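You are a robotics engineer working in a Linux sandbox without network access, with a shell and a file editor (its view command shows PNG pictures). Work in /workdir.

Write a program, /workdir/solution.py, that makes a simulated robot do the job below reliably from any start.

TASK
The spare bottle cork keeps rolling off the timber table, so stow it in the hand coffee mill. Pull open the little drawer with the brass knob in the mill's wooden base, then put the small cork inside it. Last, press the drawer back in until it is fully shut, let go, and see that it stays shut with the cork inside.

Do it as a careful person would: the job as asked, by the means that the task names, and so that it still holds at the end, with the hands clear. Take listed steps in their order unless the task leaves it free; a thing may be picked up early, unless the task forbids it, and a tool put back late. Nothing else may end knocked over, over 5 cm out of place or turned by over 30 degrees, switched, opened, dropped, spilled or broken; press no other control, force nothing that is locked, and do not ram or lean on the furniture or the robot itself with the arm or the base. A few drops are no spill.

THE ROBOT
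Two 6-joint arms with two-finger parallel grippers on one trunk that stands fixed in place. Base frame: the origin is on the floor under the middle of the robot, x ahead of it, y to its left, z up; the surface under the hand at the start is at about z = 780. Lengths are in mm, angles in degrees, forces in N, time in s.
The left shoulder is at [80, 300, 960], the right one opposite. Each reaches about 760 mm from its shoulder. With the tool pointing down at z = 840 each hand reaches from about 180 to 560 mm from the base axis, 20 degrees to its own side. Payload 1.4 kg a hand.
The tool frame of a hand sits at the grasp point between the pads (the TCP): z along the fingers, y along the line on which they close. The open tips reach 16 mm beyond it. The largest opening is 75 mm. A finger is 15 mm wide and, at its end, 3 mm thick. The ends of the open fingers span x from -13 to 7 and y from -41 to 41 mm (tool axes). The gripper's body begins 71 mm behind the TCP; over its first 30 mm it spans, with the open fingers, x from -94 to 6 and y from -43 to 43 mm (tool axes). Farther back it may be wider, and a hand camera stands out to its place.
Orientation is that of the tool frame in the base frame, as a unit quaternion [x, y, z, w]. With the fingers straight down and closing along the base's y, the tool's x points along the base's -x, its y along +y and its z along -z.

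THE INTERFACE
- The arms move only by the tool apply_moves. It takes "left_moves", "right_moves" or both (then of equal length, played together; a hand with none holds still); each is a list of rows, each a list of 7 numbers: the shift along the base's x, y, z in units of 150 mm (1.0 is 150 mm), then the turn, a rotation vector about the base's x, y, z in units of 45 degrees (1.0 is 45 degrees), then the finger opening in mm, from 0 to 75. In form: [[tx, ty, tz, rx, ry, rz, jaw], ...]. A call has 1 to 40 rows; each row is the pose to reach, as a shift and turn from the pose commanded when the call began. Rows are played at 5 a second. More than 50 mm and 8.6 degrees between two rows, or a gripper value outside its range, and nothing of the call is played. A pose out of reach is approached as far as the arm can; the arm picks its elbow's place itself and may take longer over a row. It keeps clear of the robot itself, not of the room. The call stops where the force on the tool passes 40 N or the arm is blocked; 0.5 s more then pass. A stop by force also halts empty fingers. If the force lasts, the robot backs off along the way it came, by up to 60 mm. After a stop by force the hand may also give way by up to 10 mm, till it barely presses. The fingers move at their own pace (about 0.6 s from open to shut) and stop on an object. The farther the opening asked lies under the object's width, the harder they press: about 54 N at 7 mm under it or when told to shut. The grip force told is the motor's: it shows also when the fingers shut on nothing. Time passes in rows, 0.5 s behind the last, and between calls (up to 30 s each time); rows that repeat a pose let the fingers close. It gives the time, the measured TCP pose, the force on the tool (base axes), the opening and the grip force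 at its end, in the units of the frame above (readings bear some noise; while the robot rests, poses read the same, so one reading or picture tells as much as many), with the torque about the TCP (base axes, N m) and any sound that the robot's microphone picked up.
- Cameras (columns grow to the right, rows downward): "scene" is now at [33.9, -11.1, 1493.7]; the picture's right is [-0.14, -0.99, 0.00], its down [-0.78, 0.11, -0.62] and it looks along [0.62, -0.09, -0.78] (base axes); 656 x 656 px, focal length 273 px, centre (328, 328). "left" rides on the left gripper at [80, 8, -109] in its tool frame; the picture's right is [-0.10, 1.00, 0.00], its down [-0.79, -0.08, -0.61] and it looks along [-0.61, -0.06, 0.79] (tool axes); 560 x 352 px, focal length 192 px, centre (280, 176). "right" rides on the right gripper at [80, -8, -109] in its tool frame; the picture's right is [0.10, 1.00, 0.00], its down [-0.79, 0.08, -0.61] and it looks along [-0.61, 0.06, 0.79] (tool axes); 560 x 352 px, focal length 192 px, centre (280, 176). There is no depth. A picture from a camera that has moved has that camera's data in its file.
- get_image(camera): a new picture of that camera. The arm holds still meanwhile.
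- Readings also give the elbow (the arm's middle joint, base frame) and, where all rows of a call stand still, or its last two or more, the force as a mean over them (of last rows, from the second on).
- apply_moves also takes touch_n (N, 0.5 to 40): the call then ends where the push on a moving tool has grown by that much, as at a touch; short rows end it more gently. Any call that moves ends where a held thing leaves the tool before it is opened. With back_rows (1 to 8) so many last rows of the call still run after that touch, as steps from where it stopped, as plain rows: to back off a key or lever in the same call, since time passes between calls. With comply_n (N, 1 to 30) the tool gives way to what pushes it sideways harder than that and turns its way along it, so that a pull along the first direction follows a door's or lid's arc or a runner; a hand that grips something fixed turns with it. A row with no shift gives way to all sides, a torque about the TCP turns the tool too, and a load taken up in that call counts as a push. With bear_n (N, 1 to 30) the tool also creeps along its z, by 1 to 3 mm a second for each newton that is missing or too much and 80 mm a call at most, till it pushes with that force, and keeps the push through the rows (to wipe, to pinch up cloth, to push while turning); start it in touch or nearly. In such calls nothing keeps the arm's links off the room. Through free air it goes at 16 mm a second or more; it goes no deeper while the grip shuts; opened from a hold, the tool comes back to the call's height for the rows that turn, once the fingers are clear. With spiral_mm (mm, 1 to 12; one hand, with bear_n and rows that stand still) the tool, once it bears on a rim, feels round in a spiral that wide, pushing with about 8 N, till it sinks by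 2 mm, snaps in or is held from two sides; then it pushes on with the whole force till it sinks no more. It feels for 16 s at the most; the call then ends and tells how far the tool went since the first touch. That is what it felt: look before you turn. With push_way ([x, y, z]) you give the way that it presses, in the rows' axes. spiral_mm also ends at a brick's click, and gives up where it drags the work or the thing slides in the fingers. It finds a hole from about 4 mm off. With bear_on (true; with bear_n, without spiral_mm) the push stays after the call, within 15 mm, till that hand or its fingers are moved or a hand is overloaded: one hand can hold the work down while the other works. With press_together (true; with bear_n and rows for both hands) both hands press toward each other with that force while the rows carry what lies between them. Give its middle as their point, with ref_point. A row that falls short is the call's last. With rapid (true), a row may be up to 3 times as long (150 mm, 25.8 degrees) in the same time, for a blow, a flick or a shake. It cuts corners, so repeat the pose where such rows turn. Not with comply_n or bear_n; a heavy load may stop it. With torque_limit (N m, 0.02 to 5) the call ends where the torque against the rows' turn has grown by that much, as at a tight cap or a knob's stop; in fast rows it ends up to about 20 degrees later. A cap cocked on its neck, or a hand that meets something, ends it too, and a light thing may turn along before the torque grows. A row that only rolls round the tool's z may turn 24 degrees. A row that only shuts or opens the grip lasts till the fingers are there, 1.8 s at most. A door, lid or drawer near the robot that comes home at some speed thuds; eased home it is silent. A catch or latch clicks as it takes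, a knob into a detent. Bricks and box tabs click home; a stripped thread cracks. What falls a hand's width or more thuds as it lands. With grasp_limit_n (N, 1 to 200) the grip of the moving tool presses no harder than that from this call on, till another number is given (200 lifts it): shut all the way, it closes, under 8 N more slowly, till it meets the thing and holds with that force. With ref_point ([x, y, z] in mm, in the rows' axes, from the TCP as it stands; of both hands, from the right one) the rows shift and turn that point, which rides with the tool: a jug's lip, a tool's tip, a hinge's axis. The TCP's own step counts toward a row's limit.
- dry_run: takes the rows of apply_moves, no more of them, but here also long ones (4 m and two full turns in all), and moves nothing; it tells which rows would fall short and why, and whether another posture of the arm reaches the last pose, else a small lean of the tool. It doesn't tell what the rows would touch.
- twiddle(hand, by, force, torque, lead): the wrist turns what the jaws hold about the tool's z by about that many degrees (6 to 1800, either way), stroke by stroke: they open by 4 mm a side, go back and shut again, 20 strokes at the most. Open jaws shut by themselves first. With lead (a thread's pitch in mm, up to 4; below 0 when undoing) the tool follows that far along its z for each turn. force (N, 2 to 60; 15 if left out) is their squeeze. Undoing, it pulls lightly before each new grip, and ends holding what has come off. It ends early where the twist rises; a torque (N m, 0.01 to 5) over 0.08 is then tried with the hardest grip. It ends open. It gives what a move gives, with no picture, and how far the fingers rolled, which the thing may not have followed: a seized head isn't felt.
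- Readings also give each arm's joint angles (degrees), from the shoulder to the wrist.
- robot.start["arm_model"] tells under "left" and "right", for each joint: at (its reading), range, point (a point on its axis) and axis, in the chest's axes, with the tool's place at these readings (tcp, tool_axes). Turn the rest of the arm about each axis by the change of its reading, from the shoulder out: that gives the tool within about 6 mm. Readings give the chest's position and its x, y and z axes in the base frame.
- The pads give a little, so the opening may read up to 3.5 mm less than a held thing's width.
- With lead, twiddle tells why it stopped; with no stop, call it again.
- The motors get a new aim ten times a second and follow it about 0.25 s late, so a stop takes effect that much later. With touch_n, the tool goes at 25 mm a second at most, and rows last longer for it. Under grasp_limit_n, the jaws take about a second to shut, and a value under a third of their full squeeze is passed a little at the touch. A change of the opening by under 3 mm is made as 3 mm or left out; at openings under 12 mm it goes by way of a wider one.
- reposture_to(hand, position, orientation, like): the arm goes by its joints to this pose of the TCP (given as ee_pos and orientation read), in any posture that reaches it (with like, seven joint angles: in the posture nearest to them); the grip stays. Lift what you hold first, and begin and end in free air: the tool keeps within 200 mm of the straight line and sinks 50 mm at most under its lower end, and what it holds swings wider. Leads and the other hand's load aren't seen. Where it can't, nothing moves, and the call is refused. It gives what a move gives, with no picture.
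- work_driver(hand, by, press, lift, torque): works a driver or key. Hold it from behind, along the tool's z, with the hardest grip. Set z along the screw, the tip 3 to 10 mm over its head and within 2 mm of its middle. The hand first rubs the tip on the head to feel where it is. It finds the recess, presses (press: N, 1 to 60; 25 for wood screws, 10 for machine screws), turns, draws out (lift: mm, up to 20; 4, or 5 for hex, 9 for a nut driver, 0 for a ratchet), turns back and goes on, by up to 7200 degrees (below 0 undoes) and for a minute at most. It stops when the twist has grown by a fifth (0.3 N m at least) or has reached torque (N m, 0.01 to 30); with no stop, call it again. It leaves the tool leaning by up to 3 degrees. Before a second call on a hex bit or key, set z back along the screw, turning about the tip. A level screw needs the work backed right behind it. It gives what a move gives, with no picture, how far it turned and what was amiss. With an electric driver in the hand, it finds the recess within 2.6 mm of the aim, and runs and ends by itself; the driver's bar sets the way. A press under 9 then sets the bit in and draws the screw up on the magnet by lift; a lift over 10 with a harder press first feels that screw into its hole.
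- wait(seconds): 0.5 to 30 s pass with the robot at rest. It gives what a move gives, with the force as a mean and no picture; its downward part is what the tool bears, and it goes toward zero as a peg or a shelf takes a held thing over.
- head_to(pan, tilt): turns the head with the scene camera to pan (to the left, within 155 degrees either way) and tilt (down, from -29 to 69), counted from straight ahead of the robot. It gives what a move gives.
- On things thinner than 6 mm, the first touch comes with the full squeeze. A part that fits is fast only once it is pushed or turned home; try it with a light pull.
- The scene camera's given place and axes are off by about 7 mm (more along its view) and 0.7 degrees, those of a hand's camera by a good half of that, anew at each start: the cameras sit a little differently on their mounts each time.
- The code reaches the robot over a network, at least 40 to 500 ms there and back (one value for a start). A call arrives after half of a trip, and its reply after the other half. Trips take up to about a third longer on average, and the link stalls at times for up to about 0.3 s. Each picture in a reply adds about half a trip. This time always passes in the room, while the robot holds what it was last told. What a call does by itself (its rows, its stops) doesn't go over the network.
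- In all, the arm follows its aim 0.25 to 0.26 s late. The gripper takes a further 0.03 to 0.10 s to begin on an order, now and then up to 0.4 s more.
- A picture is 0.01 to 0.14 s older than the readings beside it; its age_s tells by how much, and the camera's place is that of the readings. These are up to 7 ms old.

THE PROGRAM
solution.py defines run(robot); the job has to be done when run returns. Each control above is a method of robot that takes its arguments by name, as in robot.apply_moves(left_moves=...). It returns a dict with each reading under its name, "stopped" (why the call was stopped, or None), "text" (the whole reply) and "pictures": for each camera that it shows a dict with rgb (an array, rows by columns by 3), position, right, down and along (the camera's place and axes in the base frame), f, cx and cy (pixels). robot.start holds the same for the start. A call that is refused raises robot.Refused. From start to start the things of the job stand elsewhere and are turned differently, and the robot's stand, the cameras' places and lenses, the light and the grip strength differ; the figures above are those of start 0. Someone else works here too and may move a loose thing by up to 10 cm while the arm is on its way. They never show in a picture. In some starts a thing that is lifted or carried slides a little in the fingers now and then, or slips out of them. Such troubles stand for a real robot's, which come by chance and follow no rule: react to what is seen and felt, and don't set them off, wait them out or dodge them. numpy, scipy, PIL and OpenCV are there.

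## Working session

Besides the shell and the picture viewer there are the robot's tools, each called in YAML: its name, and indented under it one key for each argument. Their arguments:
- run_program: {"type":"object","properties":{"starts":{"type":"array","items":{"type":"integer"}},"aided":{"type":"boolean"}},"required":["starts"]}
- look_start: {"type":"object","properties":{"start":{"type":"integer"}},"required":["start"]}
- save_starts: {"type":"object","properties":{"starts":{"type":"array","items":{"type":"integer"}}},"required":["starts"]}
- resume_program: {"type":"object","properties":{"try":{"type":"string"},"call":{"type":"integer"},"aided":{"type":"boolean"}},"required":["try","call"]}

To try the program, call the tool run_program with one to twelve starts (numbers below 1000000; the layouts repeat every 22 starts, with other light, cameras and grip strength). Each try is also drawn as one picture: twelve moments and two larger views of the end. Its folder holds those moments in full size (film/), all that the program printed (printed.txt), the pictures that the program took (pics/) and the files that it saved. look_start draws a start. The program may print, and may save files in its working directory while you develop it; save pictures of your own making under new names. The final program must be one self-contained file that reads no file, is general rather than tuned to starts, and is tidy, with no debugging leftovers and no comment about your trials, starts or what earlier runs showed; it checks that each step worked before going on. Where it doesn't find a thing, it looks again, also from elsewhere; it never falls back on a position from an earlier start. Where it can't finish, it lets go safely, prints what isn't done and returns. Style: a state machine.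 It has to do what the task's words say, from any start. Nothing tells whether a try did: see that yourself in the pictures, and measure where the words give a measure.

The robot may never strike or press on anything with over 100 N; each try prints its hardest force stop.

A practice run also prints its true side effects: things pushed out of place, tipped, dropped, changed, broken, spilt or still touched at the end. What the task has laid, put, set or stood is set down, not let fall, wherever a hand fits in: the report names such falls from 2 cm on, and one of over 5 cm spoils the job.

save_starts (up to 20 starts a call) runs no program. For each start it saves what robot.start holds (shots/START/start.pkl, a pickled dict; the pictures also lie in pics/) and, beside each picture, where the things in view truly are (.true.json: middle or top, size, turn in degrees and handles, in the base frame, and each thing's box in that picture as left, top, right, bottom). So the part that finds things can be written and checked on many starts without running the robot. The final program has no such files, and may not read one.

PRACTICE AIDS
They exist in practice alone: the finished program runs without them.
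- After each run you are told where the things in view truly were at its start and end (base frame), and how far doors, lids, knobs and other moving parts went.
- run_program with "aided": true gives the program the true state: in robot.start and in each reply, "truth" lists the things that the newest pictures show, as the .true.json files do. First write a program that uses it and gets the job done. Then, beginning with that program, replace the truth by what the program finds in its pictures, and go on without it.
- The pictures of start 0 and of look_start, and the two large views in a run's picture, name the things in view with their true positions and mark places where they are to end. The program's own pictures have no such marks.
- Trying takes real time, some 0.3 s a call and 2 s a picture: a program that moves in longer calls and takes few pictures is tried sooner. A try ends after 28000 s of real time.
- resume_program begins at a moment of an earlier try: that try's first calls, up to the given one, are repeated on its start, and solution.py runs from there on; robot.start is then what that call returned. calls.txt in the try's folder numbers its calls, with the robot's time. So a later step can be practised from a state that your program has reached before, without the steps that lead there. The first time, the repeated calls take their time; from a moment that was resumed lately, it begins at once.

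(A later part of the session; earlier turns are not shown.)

run_program:
  starts: [0]
  aided: true

```text
start 0: the program ran to its end; ended at 83 s after 42 calls; force stops 0; side effects: none; picture: runs/005_start0/film.png
truly, at the start (base frame, mm): coffee mill drawer middle [630.0, 120.0, 818.0], slid to 0.0 (shut 0.0, open 85.0); cork middle [471.0, 43.0, 795.0], turned -64.0 degrees; enamel mug middle [451.0, -226.0, 820.0], turned -104.0 degrees; juice jug middle [390.0, 128.0, 865.0], turned 90.0 degrees; enamel mug middle [336.0, -83.0, 820.0], turned -126.0 degrees; orange half middle [633.0, -158.0, 804.0], turned 0.0 degrees; coffee mill grind screw middle [630.0, 97.0, 896.0], turned to -0.0 degrees (shut 0.0, open 120.0); enamel plate middle [655.0, -120.0, 789.0], turned 0.0 degrees; orange half middle [633.0, -82.0, 804.0], turned 0.0 degrees; coffee mill crank middle [709.0, 150.0, 957.0], turned to -0.0 degrees (shut 0.0, open 360.0); orange half middle [699.0, -120.0, 804.0], turned 0.0 degrees
truly, at the end (base frame, mm): coffee mill drawer middle [630.0, 120.0, 818.0], slid to 0.0 (shut 0.0, open 85.0); cork middle [471.0, 43.0, 795.0], turned -64.0 degrees; coffee mill grind screw middle [630.0, 97.0, 896.0], turned to -0.0 degrees (shut 0.0, open 120.0); orange half middle [633.0, -82.0, 804.0], turned 0.0 degrees; enamel plate middle [655.0, -120.0, 789.0], turned 0.0 degrees; orange half middle [633.0, -158.0, 804.0], turned 0.0 degrees; orange half middle [699.0, -120.0, 804.0], turned 0.0 degrees; coffee mill crank middle [709.0, 150.0, 957.0], turned to -0.0 degrees (shut 0.0, open 360.0); juice jug middle [390.0, 128.0, 865.0], turned 90.0 degrees; enamel mug middle [336.0, -83.0, 820.0], turned -126.0 degrees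; enamel mug middle [451.0, -226.0, 820.0], turned -104.0 degrees; citrus press ram middle [920.0, 120.0, 1006.0], slid to -0.0 (shut 0.0, open 60.0); enamel mug middle [965.0, -136.0, 820.0], turned -20.0 degrees
truly, parts that move: coffee mill drawer slides from 0 (shut) to 85 (open) mm: 0 at the start, 0 to 0 on the way, 0 at the end; coffee mill grind screw turns from 0 (shut) to 120 (open) degrees: -0 at the start, -0 to -0 on the way, -0 at the end; coffee mill crank turns from 0 (shut) to 360 (open) degrees: -0 at the start, -0 to -0 on the way, -0 at the end; citrus press ram slides from 0 (shut) to 60 (open) mm: -0 at the start, -0 to -0 on the way, -0 at the end
] None []
right t 24.3 at [598.2 -25.8 902.9] err [-1.  -0.1 11.8] [ 1.2 -0.6  0. ] F [-6.7, -1.7, 0.5] gap 75.0 0.2 [ 20.   45.1  74.9  16.   50.5 -73.6] None []
right t 27.2 at [616.2  -0.8 873.7] err [ 1.9 -1.2  0.7] [-0.9 -0.3 -0.8] F [-1.3, -0.9, 1.3] gap 75.0 0.1 [  20.6   51.8   75.2    7.7   46.5 -104.9] None []
right t 29.8 at [606.9  24.2 844.6] err [  0.4  -1.2 -12.1] [-0.1  0.7  0.7] F [5.9, 1.5, 1.4] gap 75.0 0.1 [ 28.7  51.6  81.7  -4.6  68.1 -86. ] None []
right t 35.4 at [580.6  22.1 874.6] err [-2.5  2.5 -4.8] [-0.6  0.2 -0.2] F [0.4, -0.6, -2.1] gap 75.0 0.0 [30.3 48.3 71.8 10.8 83.  -6.5] None []
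right t 38.4 at [510.4 -83.7 997.5] err [3.5 4.  8.8] [ 0.5 -0.7 -0.8] F [5.1, 2.0, 0.3] gap 75.0 0.1 [ 20.   18.5  90.5  24.   67.8 -19.7] None []
right t 41.8 at [ 400.8 -331.6 1053.8] err [ 0.8 -1.6  3.8] [-0.  -0.4  1.4] F [2.9, 0.2, 2.3] gap 75.0 0.1 [ -7.1 -10.2 103.5  46.7  84.5  -6.5] None []
left t 44.5 at [ 430.9  329.5 1082. ] err [ 0.9 -0.5  2. ] [-0.   0.3 -0. ] F [4.4, -1.0, 3.8] gap 75.0 0.0 [-5.6 -2.  89.3 53.1 86.5 -4.3] None []
left t 47.9 at [ 421.    51.8 1147. ] err [ 1.   1.8 -3. ] [ 0.3  0.2 -0. ] F [1.6, 0.1, -1.1] gap 75.0 0.1 [ 34.3  -8.4 100.5  18.4  89.3  -0.4] None []
right t 53.0 at [ 328.9 -102.3 1222.7] err [-1.1 -2.3 -7.3] [-0.6  1.8 -1.2] F [-2.3, 1.5, -5.4] gap 75.0 0.1 [ 10.7 -14.2  90.7  41.   24.1 -23.8] None []
left t 59.0 at [ 420.2   47.1 1197.4] err [ 0.2 -2.9 -2.6] [-0.4  1.2 -0.7] F [3.5, -0.7, 1.7] gap 75.0 0.1 [ 43.3 -10.1  99.3  21.6  96.8 -86.3] None []
left t 65.1 at [ 416.1   53.  1155.2] err [-3.9  3.   5.2] [ 1.  -0.3  0.2] F [-2.5, 0.4, -2.0] gap 0.0 36.4 [35.1 -9.1 99.3 20.2 90.8 -0.8] None []
right t 70.4 at [ 399.5 -327.1 1058.3] err [-0.5  2.9  8.3] [-0.7 -1.2  1.5] F [-0.5, 1.2, 0.3] gap 75.0 0.1 [ -5.9 -11.3 103.8  46.4  85.6  -6. ] None []
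left t 73.3 at [489.8  39.4 999.7] err [1.2 0.4 3.2] [-0.6 -0.4  0. ] F [-3.3, 3.8, -0.4] gap 75.0 0.1 [ 36.1  28.6  69.7  46.9 112.1  29.3] None []
left t 75.9 at [510.9  -5.8 956.3] err [ 0.5 -1.3  1. ] [-0.1  0.1 -0.3] F [-4.8, 7.2, -3.1] gap 75.0 0.1 [ 42.2  48.5  46.8  59.5 128.5  53. ] None []
unreachable [[ 40.8  69.5  13.8  78.6 131.9  63.8]] [-20.]
left t 80.5 at [543.3 -13.5 930. ] err [-1. -3.  3.] [-0.6  0.4 -0.2] F [0.4, -2.4, 0.8] gap 75.0 0.1 [ 40.9  53.5  45.2  63.2 131.2 114. ] None []
left t 82.4 at [569.8   3.3 901.8] err [ 1.  -0.3  3.1] [-0.2 -0.6  0.5] F [0.9, -2.6, 2.5] gap 75.0 0.0 [ 37.8  55.4  48.8  54.9 131.2 110.6] None []
```

```bash
cd /workdir && ls runs/005_start0 runs/005_start0/pics runs/005_start0/film; cut -c1-400 runs/005_start0/printed.txt | head -50; head -12 runs/005_start0/calls.txt | cut -c1-200
python3 - <<'E'
import pickle,cv2,numpy as np
L=pickle.load(open('/workdir/runs/005_start0/log.pkl','rb'))
ims=[cv2.resize(l['pic']['rgb'][::-1,::-1,::-1],None,fx=1.4,fy=1.4,interpolation=cv2.INTER_CUBIC) for l in L if l['cam']=='right' and l['tag']=='mill']
cv2.imwrite('/workdir/dev/m1.png',np.vstack([np.hstack(ims[i:i+2]) for i in range(0,8,2)]))
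E
```

```text
runs/005_start0:
calls.txt
film
film.png
log.pkl
pics
printed.txt
solution.py

runs/005_start0/film:
00_0s.png
01_11s.png
02_20s.png
03_35s.png
04_48s.png
05_48s.png
06_59s.png
07_59s.png
08_65s.png
09_76s.png
10_82s.png
11_83s.png

runs/005_start0/pics:
000_left.json
000_left.png
000_right.json
000_right.png
000_scene.json
000_scene.png
003_scene.json
003_scene.png
005_right.json
005_right.png
008_right.json
008_right.png
010_right.json
010_right.png
013_right.json
013_right.png
015_right.json
015_right.png
018_right.json
018_right.png
020_right.json
020_right.png
023_right.json
023_right.png
030_scene.json
030_scene.png
032_right.json
032_right.png
036_scene.json
036_scene.png
037_right.json
037_right.png
040_scene.json
040_scene.png
041_left.json
041_left.png
045_left.json
045_left.png
048_left.json
048_left.png
050_left.json
050_left.png
053_left.json
053_left.png
054_scene.json
054_scene.png
<class 'list'> [{'name': 'coffee mill drawer', 'centre': [630.0, 120.0, 818.0], 'handles': [[630.0, 59.0, 828.0]], 'moves': 'slides', 'axis': [0.0, -1.0, 0.0], 'now': 0.0, 'shut_open': [0.0, 85.0]}, {'name': 'cork', 'centre': [471.0, 43.0, 795.0], 'size': [22.0, 21.0, 30.0], 'yaw': -64.0, 'tilt': 0, 'foot_top_z': [780.0, 810.0]}]
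left t 1.9 at [397.5 303.  991.8] err [ 0.1 -0.1 -2.6] [0.1 0.3 0. ] F [-1.4, 0.3, -1.9] gap 75.0 0.1 [-0.3 25.1 71.1 83.9 90.4 -0.3] None []
time_s: 1.9
left_ee_pos: [397.5, 303.0, 991.8]
left_orientation: [0.0, 1.0, 0.004, -0.001]
left_wrist_force: [-1.4, 0.3, -1.9]
left_torque: [0.01, -0.05, -0.04]
left_finger_gap: 75.0
left_grip_force: 0.1
left_joint angles: [-0.3, 25.1, 0.0, 71.1, 83.9, 90.4, -0.3]
left_elbow: [192.1, 301.0, 1199.1]
right_ee_pos: [397.8, -303.5, 883.4]
right_orientation: [0.0, 1.0, -0.003, 0.002]
right_wrist_force: [0.9, 0.3, -0.2]
right_torque: [-0.01, 0.03, 0.02]
right_finger_gap: 75.0
right_grip_force: 0.0
right_joint angles: [-0.4, 26.8, 0.0, 93.5, 59.5, 90.4, -0.3]
right_elbow: [198.8, -301.0, 1195.9]
left joints allow a turn about the tool's z of: [120.0, -120.0]
chest position: [-0.2, 0.0, 960.0]
chest axes: [[1.0, 0.0, 0.0], [0.0, 1.0, 0.0], [0.0, 0.0, 1.0]]
head pan, tilt: [-7.9, 51.5]
right t 3.7 at [ 396.6 -303.3  966.4] err [-1.2  0.2 -7. ] [ 0.   0.9 -0. ] F [-0.3, -0.6, -2.0] gap 75.0 0.1 [-0.3 25.  77.2 78.5 90.4 -0.3] None []
taken dict_keys(['stopped', 'text', 'taken', 'truth', 'pictures'])
right t 8.1 at [523.8 -72.  970.2] err [ 2.1 -1.9  0.8] [ 0.4  0.6 -0.7] F [0.8, 1.0, -0.1] gap 75.0 0.1 [ 20.8  23.7  89.1  21.1  68.1 -18.9] None []
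right t 10.6 at [572.5 -92.3 972.4] err [-1.5  2.7  9.7] [ 0.6 -1.4  0.2] F [-9.7, -0.3, -1.8] gap 75.0 0.0 [ 12.2  38.4  67.1  35.7  45.7 -42.4] None []
right t 14.7 at [618.1 -75.  932.8] err [-0.1  1.4  1.4] [-0.6  0.1  0.2] F [2.1, 0.5, 0.9] gap 75.0 0.1 [ 10.1  56.3  49.   46.6  29.3 -98.5] None []
right t 20.1 at [561.  -66.8 957.7] err [  1.5  -3.7 -11.6] [-0.1  0.8  0.2] F [5.8, 0.4, -0.2] gap 75.0 0.0 [ 14.4  29.2  97.4  -8.3  47.6 -19.3] None []
right t 24.3 at [598.2 -25.8 902.9] err [-1.  -0.1 11.8] [ 1.2 -0.6  0. ] F [-6.7, -1.7, 0.5] gap 75.0 0.2 [ 20.   45.1  74.9  16.   50.5 -73.6] None []
right t 27.2 at [616.2  -0.8 873.7] err [ 1.9 -1.2  0.7] [-0.9 -0.3 -0.8] F [-1.3, -0.9, 1.3] gap 75.0 0.1 [  20.6   51.8   75.2    7.7   46.5 -104.9] None []
right t 29.8 at [606.9  24.2 844.6] err [  0.4  -1.2 -12.1] [-0.1  0.7  0.7] F [5.9, 1.5, 1.4] gap 75.0 0.1 [ 28.7  51.6  81.7  -4.6  68.1 -86. ] None []
right t 35.4 at [580.6  22.1 874.6] err [-2.5  2.5 -4.8] [-0.6  0.2 -0.2] F [0.4, -0.6, -2.1] gap 75.0 0.0 [30.3 48.3 71.8 10.8 83.  -6.5] None []
right t 38.4 at [510.4 -83.7 997.5] err [3.5 4.  8.8] [ 0.5 -0.7 -0.8] F [5.1, 2.0, 0.3] gap 75.0 0.1 [ 20.   18.5  90.5  24.   67.8 -19.7] None []
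right t 41.8 at [ 400.8 -331.6 1053.8] err [ 0.8 -1.6  3.8] [-0.  -0.4  1.4] F [2.9, 0.2, 2.3] gap 75.0 0.1 [ -7.1 -10.2 103.5  46.7  84.5  -6.5] None []
left t 44.5 at [ 430.9  329.5 1082. ] err [ 0.9 -0.5  2. ] [-0.   0.3 -0. ] F [4.4, -1.0, 3.8] gap 75.0 0.0 [-5.6 -2.  89.3 53.1 86.5 -4.3] None []
left t 47.9 at [ 421.    51.8 1147. ] err [ 1.   1.8 -3. ] [ 0.3  0.2 -0. ] F [1.6, 0.1, -1.1] gap 75.0 0.1 [ 34.3  -8.4 100.5  18.4  89.3  -0.4] None []
right t 53.0 at [ 328.9 -102.3 1222.7] err [-1.1 -2.3 -7.3] [-0.6  1.8 -1.2] F [-2.3, 1.5, -5.4] gap 75.0 0.1 [ 10.7 -14.2  90.7  41.   24.1 -23.8] None []
left t 59.0 at [ 420.2   47.1 1197.4] err [ 0.2 -2.9 -2.6] [-0.4  1.2 -0.7] F [3.5, -0.7, 1.7] gap 75.0 0.1 [ 43.3 -10.1  99.3  21.6  96.8 -86.3] None []
left t 65.1 at [ 416.1   53.  1155.2] err [-3.9  3.   5.2] [ 1.  -0.3  0.2] F [-2.5, 0.4, -2.0] gap 0.0 36.4 [35.1 -9.1 99.3 20.2 90.8 -0.8] None []
right t 70.4 at [ 399.5 -327.1 1058.3] err [-0.5  2.9  8.3] [-0.7 -1.2  1.5] F [-0.5, 1.2, 0.3] gap 75.0 0.1 [ -5.9 -11.3 103.8  46.4  85.6  -6. ] None []
left t 73.3 at [489.8  39.4 999.7] err [1.2 0.4 3.2] [-0.6 -0.4  0. ] F [-3.3, 3.8, -0.4] gap 75.0 0.1 [ 36.1  28.6  69.7  46.9 112.1  29.3] None []
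left t 75.9 at [510.9  -5.8 956.3] err [ 0.5 -1.3  1. ] [-0.1  0.1 -0.3] F [-4.8, 7.2, -3.1] gap 75.0 0.1 [ 42.2  48.5  46.8  59.5 128.5  53. ] None []
unreachable [[ 40.8  69.5  13.8  78.6 131.9  63.8]] [-20.]
left t 80.5 at [543.3 -13.5 930. ] err [-1. -3.  3.] [-0.6  0.4 -0.2] F [0.4, -2.4, 0.8] gap 75.0 0.1 [ 40.9  53.5  45.2  63.2 131.2 114. ] None []
left t 82.4 at [569.8   3.3 901.8] err [ 1.  -0.3  3.1] [-0.2 -0.6  0.5] F [0.9, -2.6, 2.5] gap 75.0 0.0 [ 37.8  55.4  48.8  54.9 131.2 110.6] None []
1 1.9 s apply_moves
2 3.7 s apply_moves
3 3.9 s get_image
4 8.1 s apply_moves
5 8.3 s get_image
6 10.6 s apply_moves
7 10.8 s get_image
8 14.7 s apply_moves
9 15.0 s get_image
10 20.1 s apply_moves
11 20.4 s get_image
12 24.3 s apply_moves
```

View /workdir/dev/m1.png

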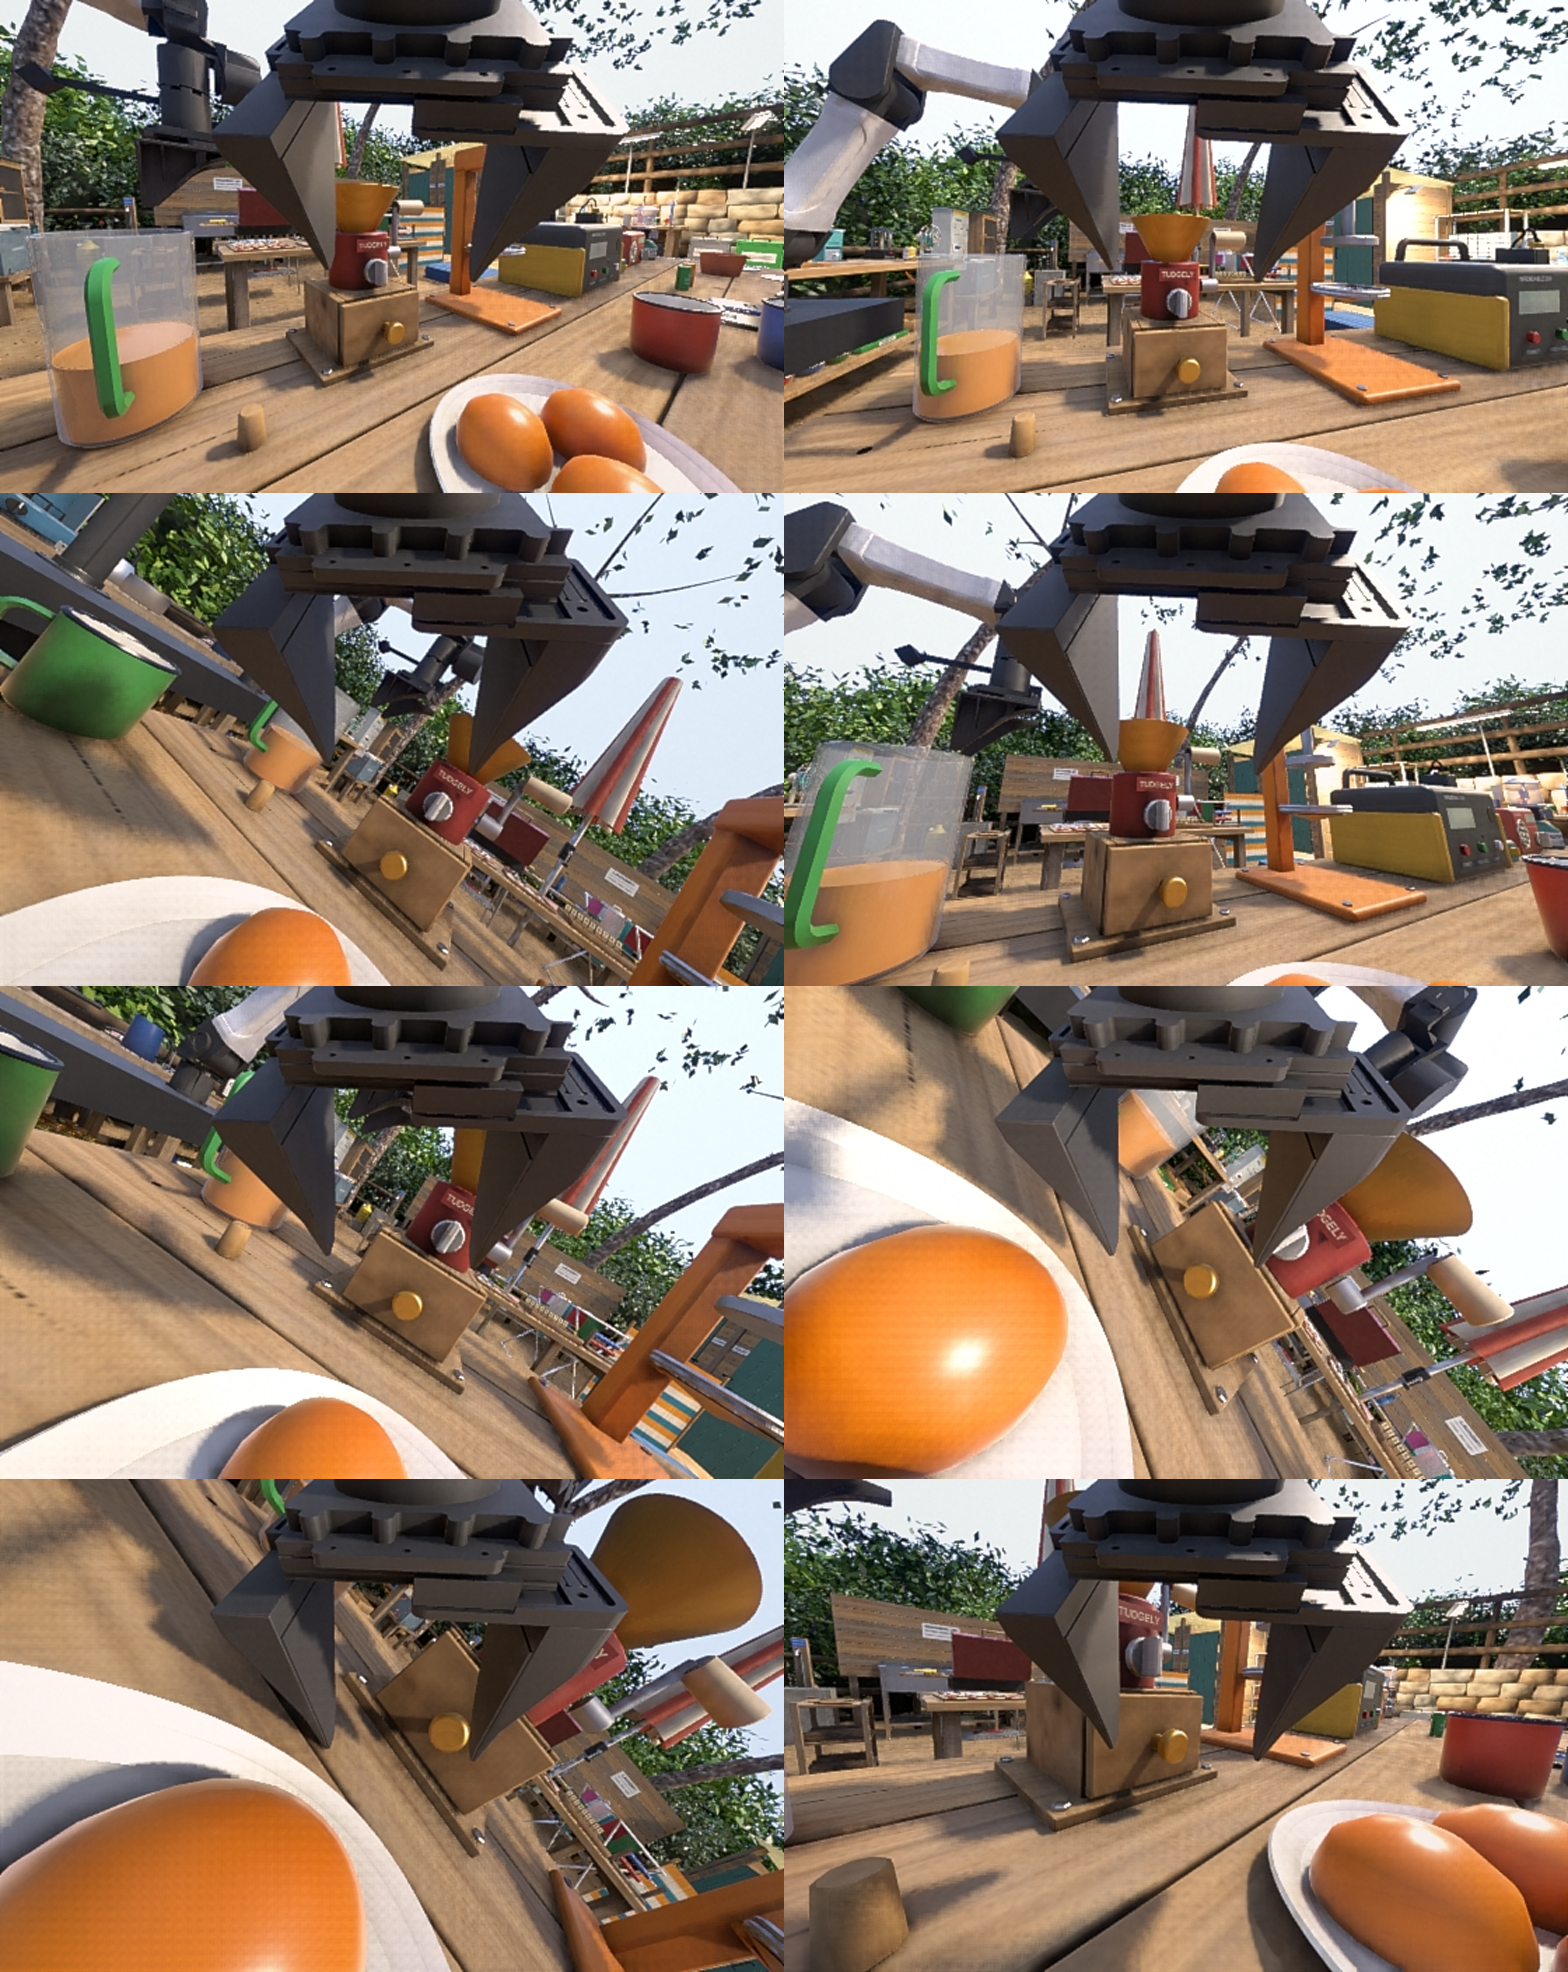

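View /workdir/runs/005_start0/film.png

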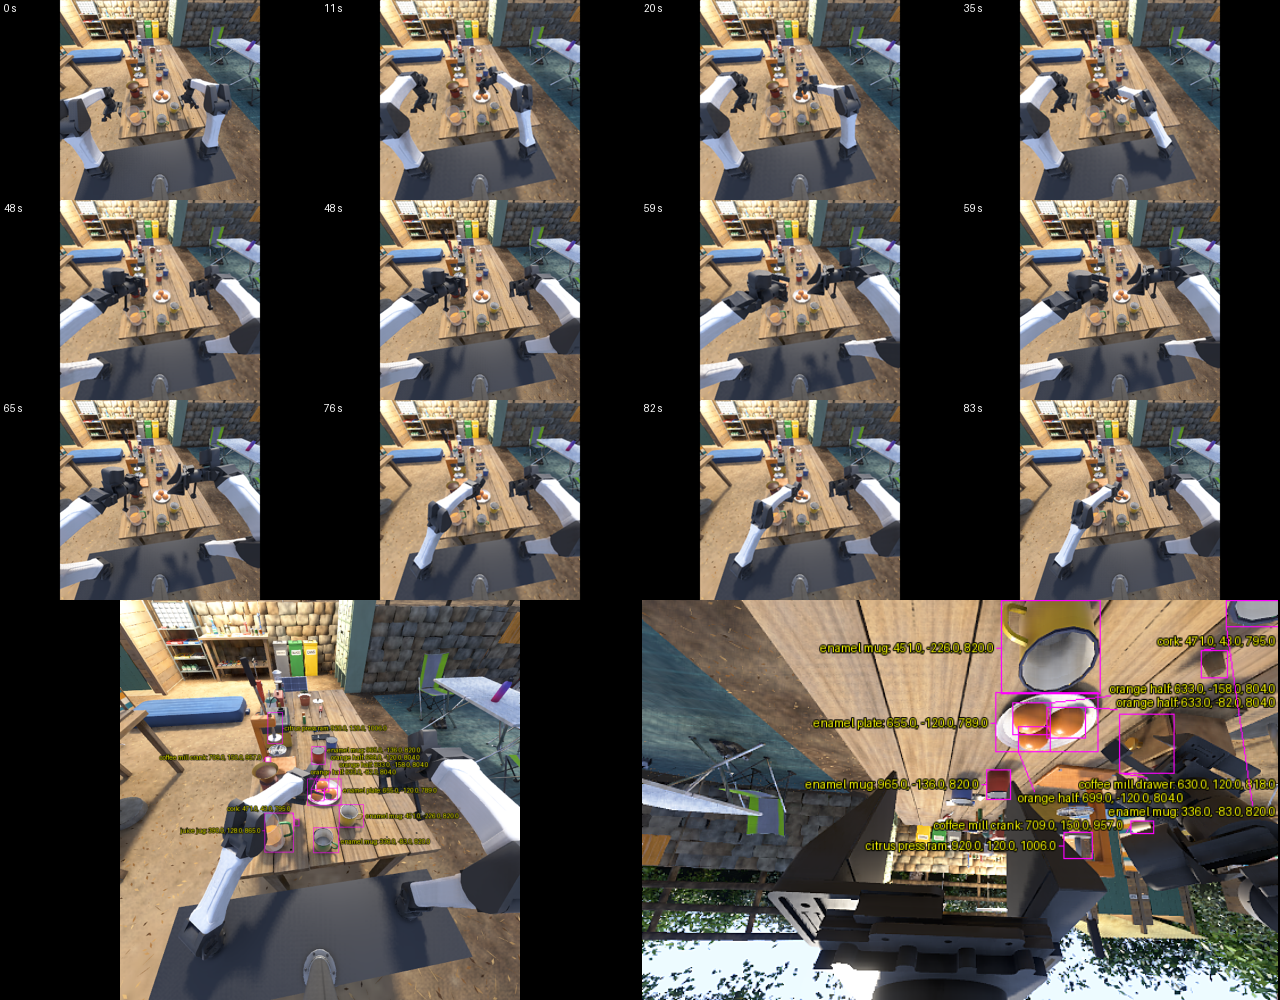

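```bash
cd /workdir && python3 - <<'E'
import pickle,cv2,numpy as np
L=pickle.load(open('/workdir/runs/005_start0/log.pkl','rb'))
print([(i,l['cam'],l['tag']) for i,l in enumerate(L)])
ims=[cv2.resize(l['pic']['rgb'][::-1,::-1,::-1],None,fx=1.4,fy=1.4,interpolation=cv2.INTER_CUBIC) for l in L if l['cam']=='left' or (l['cam']=='right' and l['tag']=='hand')]
ims=ims[:3]+ims[4:]
cv2.imwrite('/workdir/dev/m1.png',np.vstack([np.hstack(ims[i:i+2]) for i in range(0,6,2)]))
E
```

```text
[(0, 'scene', ''), (1, 'right', 'mill'), (2, 'right', 'mill'), (3, 'right', 'mill'), (4, 'right', 'mill'), (5, 'right', 'mill'), (6, 'right', 'mill'), (7, 'right', 'mill'), (8, 'right', 'mill'), (9, 'scene', 'hand'), (10, 'right', 'hand'), (11, 'scene', 'hand'), (12, 'right', 'hand'), (13, 'scene', 'hand'), (14, 'left', 'closed'), (15, 'left', 'mill'), (16, 'left', 'mill'), (17, 'left', 'mill'), (18, 'left', 'mill'), (19, 'scene', '')]
```

View /workdir/dev/m1.png

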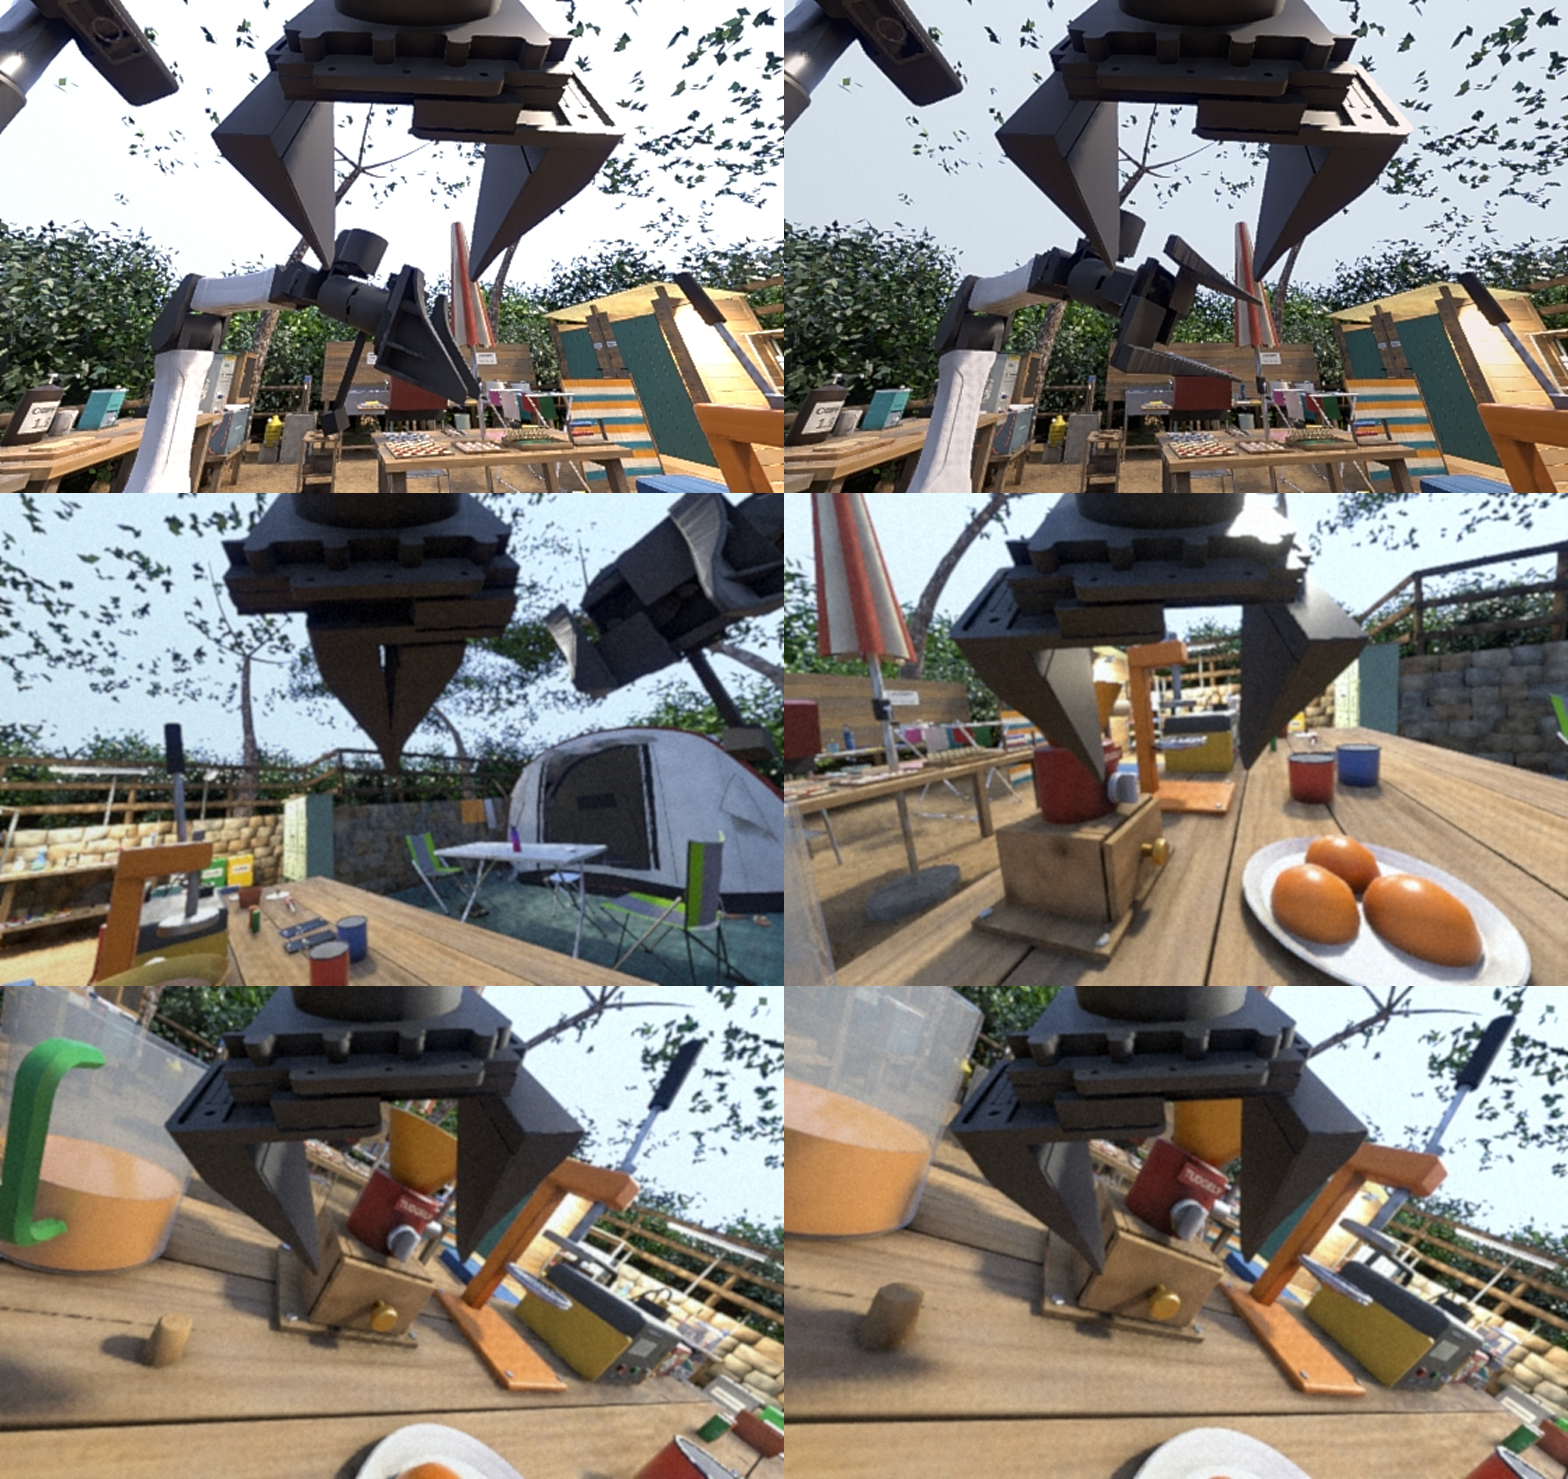

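```bash
cd /workdir && cat > dev/zoom.py <<'E'
import cv2,numpy as np
def zoom(rgb,x0,y0,w,h,k,grid=10):
    M=np.array([[k,0,-k*x0],[0,k,-k*y0]],float)
    im=cv2.warpAffine(np.ascontiguousarray(rgb[...,::-1]),M,(int(w*k),int(h*k)),flags=cv2.INTER_CUBIC)
    if grid:
        for x in range(-(-int(x0)//grid)*grid,int(x0+w),grid):
            for y in range(-(-int(y0)//grid)*grid,int(y0+h),grid):
                cv2.circle(im,(int((x-x0)*k),int((y-y0)*k)),1,(255,255,0),-1)
            cv2.putText(im,str(x),(int((x-x0)*k)-12,12),0,0.4,(255,255,255),1)
        for y in range(-(-int(y0)//grid)*grid,int(y0+h),grid): cv2.putText(im,str(y),(0,int((y-y0)*k)+4),0,0.4,(255,255,255),1)
    return im
def sheet(ims,n,path):
    h=max(i.shape[0] for i in ims);w=max(i.shape[1] for i in ims)
    ims=[cv2.copyMakeBorder(i,0,h-i.shape[0],0,w-i.shape[1],0) for i in ims]
    while len(ims)%n: ims.append(ims[0]*0)
    cv2.imwrite(path,np.vstack([np.hstack(ims[i:i+n]) for i in range(0,len(ims),n)]))
E
python3 - <<'E'
import pickle,sys
sys.path.insert(0,'dev')
from zoom import *
L=pickle.load(open('/workdir/runs/005_start0/log.pkl','rb'))
for i in (4,8,5,15): print(i,[(t['name'],t.get('box')) for t in L[i]['truth']])
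sheet([zoom(L[4]['pic']['rgb'],225,5,150,195,5),zoom(L[8]['pic']['rgb'],240,90,160,195,5)],2,'dev/m1.png')
E
```

```text
4 [('coffee mill drawer', None), ('cork', None), ('orange half', None), ('orange half', None), ('enamel plate', None), ('coffee mill grind screw', None), ('orange half', None), ('juice jug', None), ('enamel mug', None), ('enamel mug', None), ('coffee mill crank', None), ('citrus press ram', None), ('enamel mug', None)]
8 [('coffee mill drawer', None), ('cork', None), ('coffee mill grind screw', None), ('orange half', None), ('enamel plate', None), ('orange half', None), ('orange half', None), ('juice jug', None), ('coffee mill crank', None), ('enamel mug', None), ('enamel mug', None), ('citrus press ram', None), ('enamel mug', None)]
5 [('coffee mill drawer', None), ('cork', None), ('orange half', None), ('coffee mill grind screw', None), ('enamel plate', None), ('orange half', None), ('orange half', None), ('juice jug', None), ('coffee mill crank', None), ('enamel mug', None), ('enamel mug', None), ('enamel mug', None), ('citrus press ram', None)]
15 [('coffee mill drawer', None), ('cork', None), ('coffee mill grind screw', None), ('juice jug', None), ('enamel mug', None), ('enamel mug', None), ('orange half', None), ('enamel plate', None), ('orange half', None), ('orange half', None), ('citrus press ram', None)]
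```

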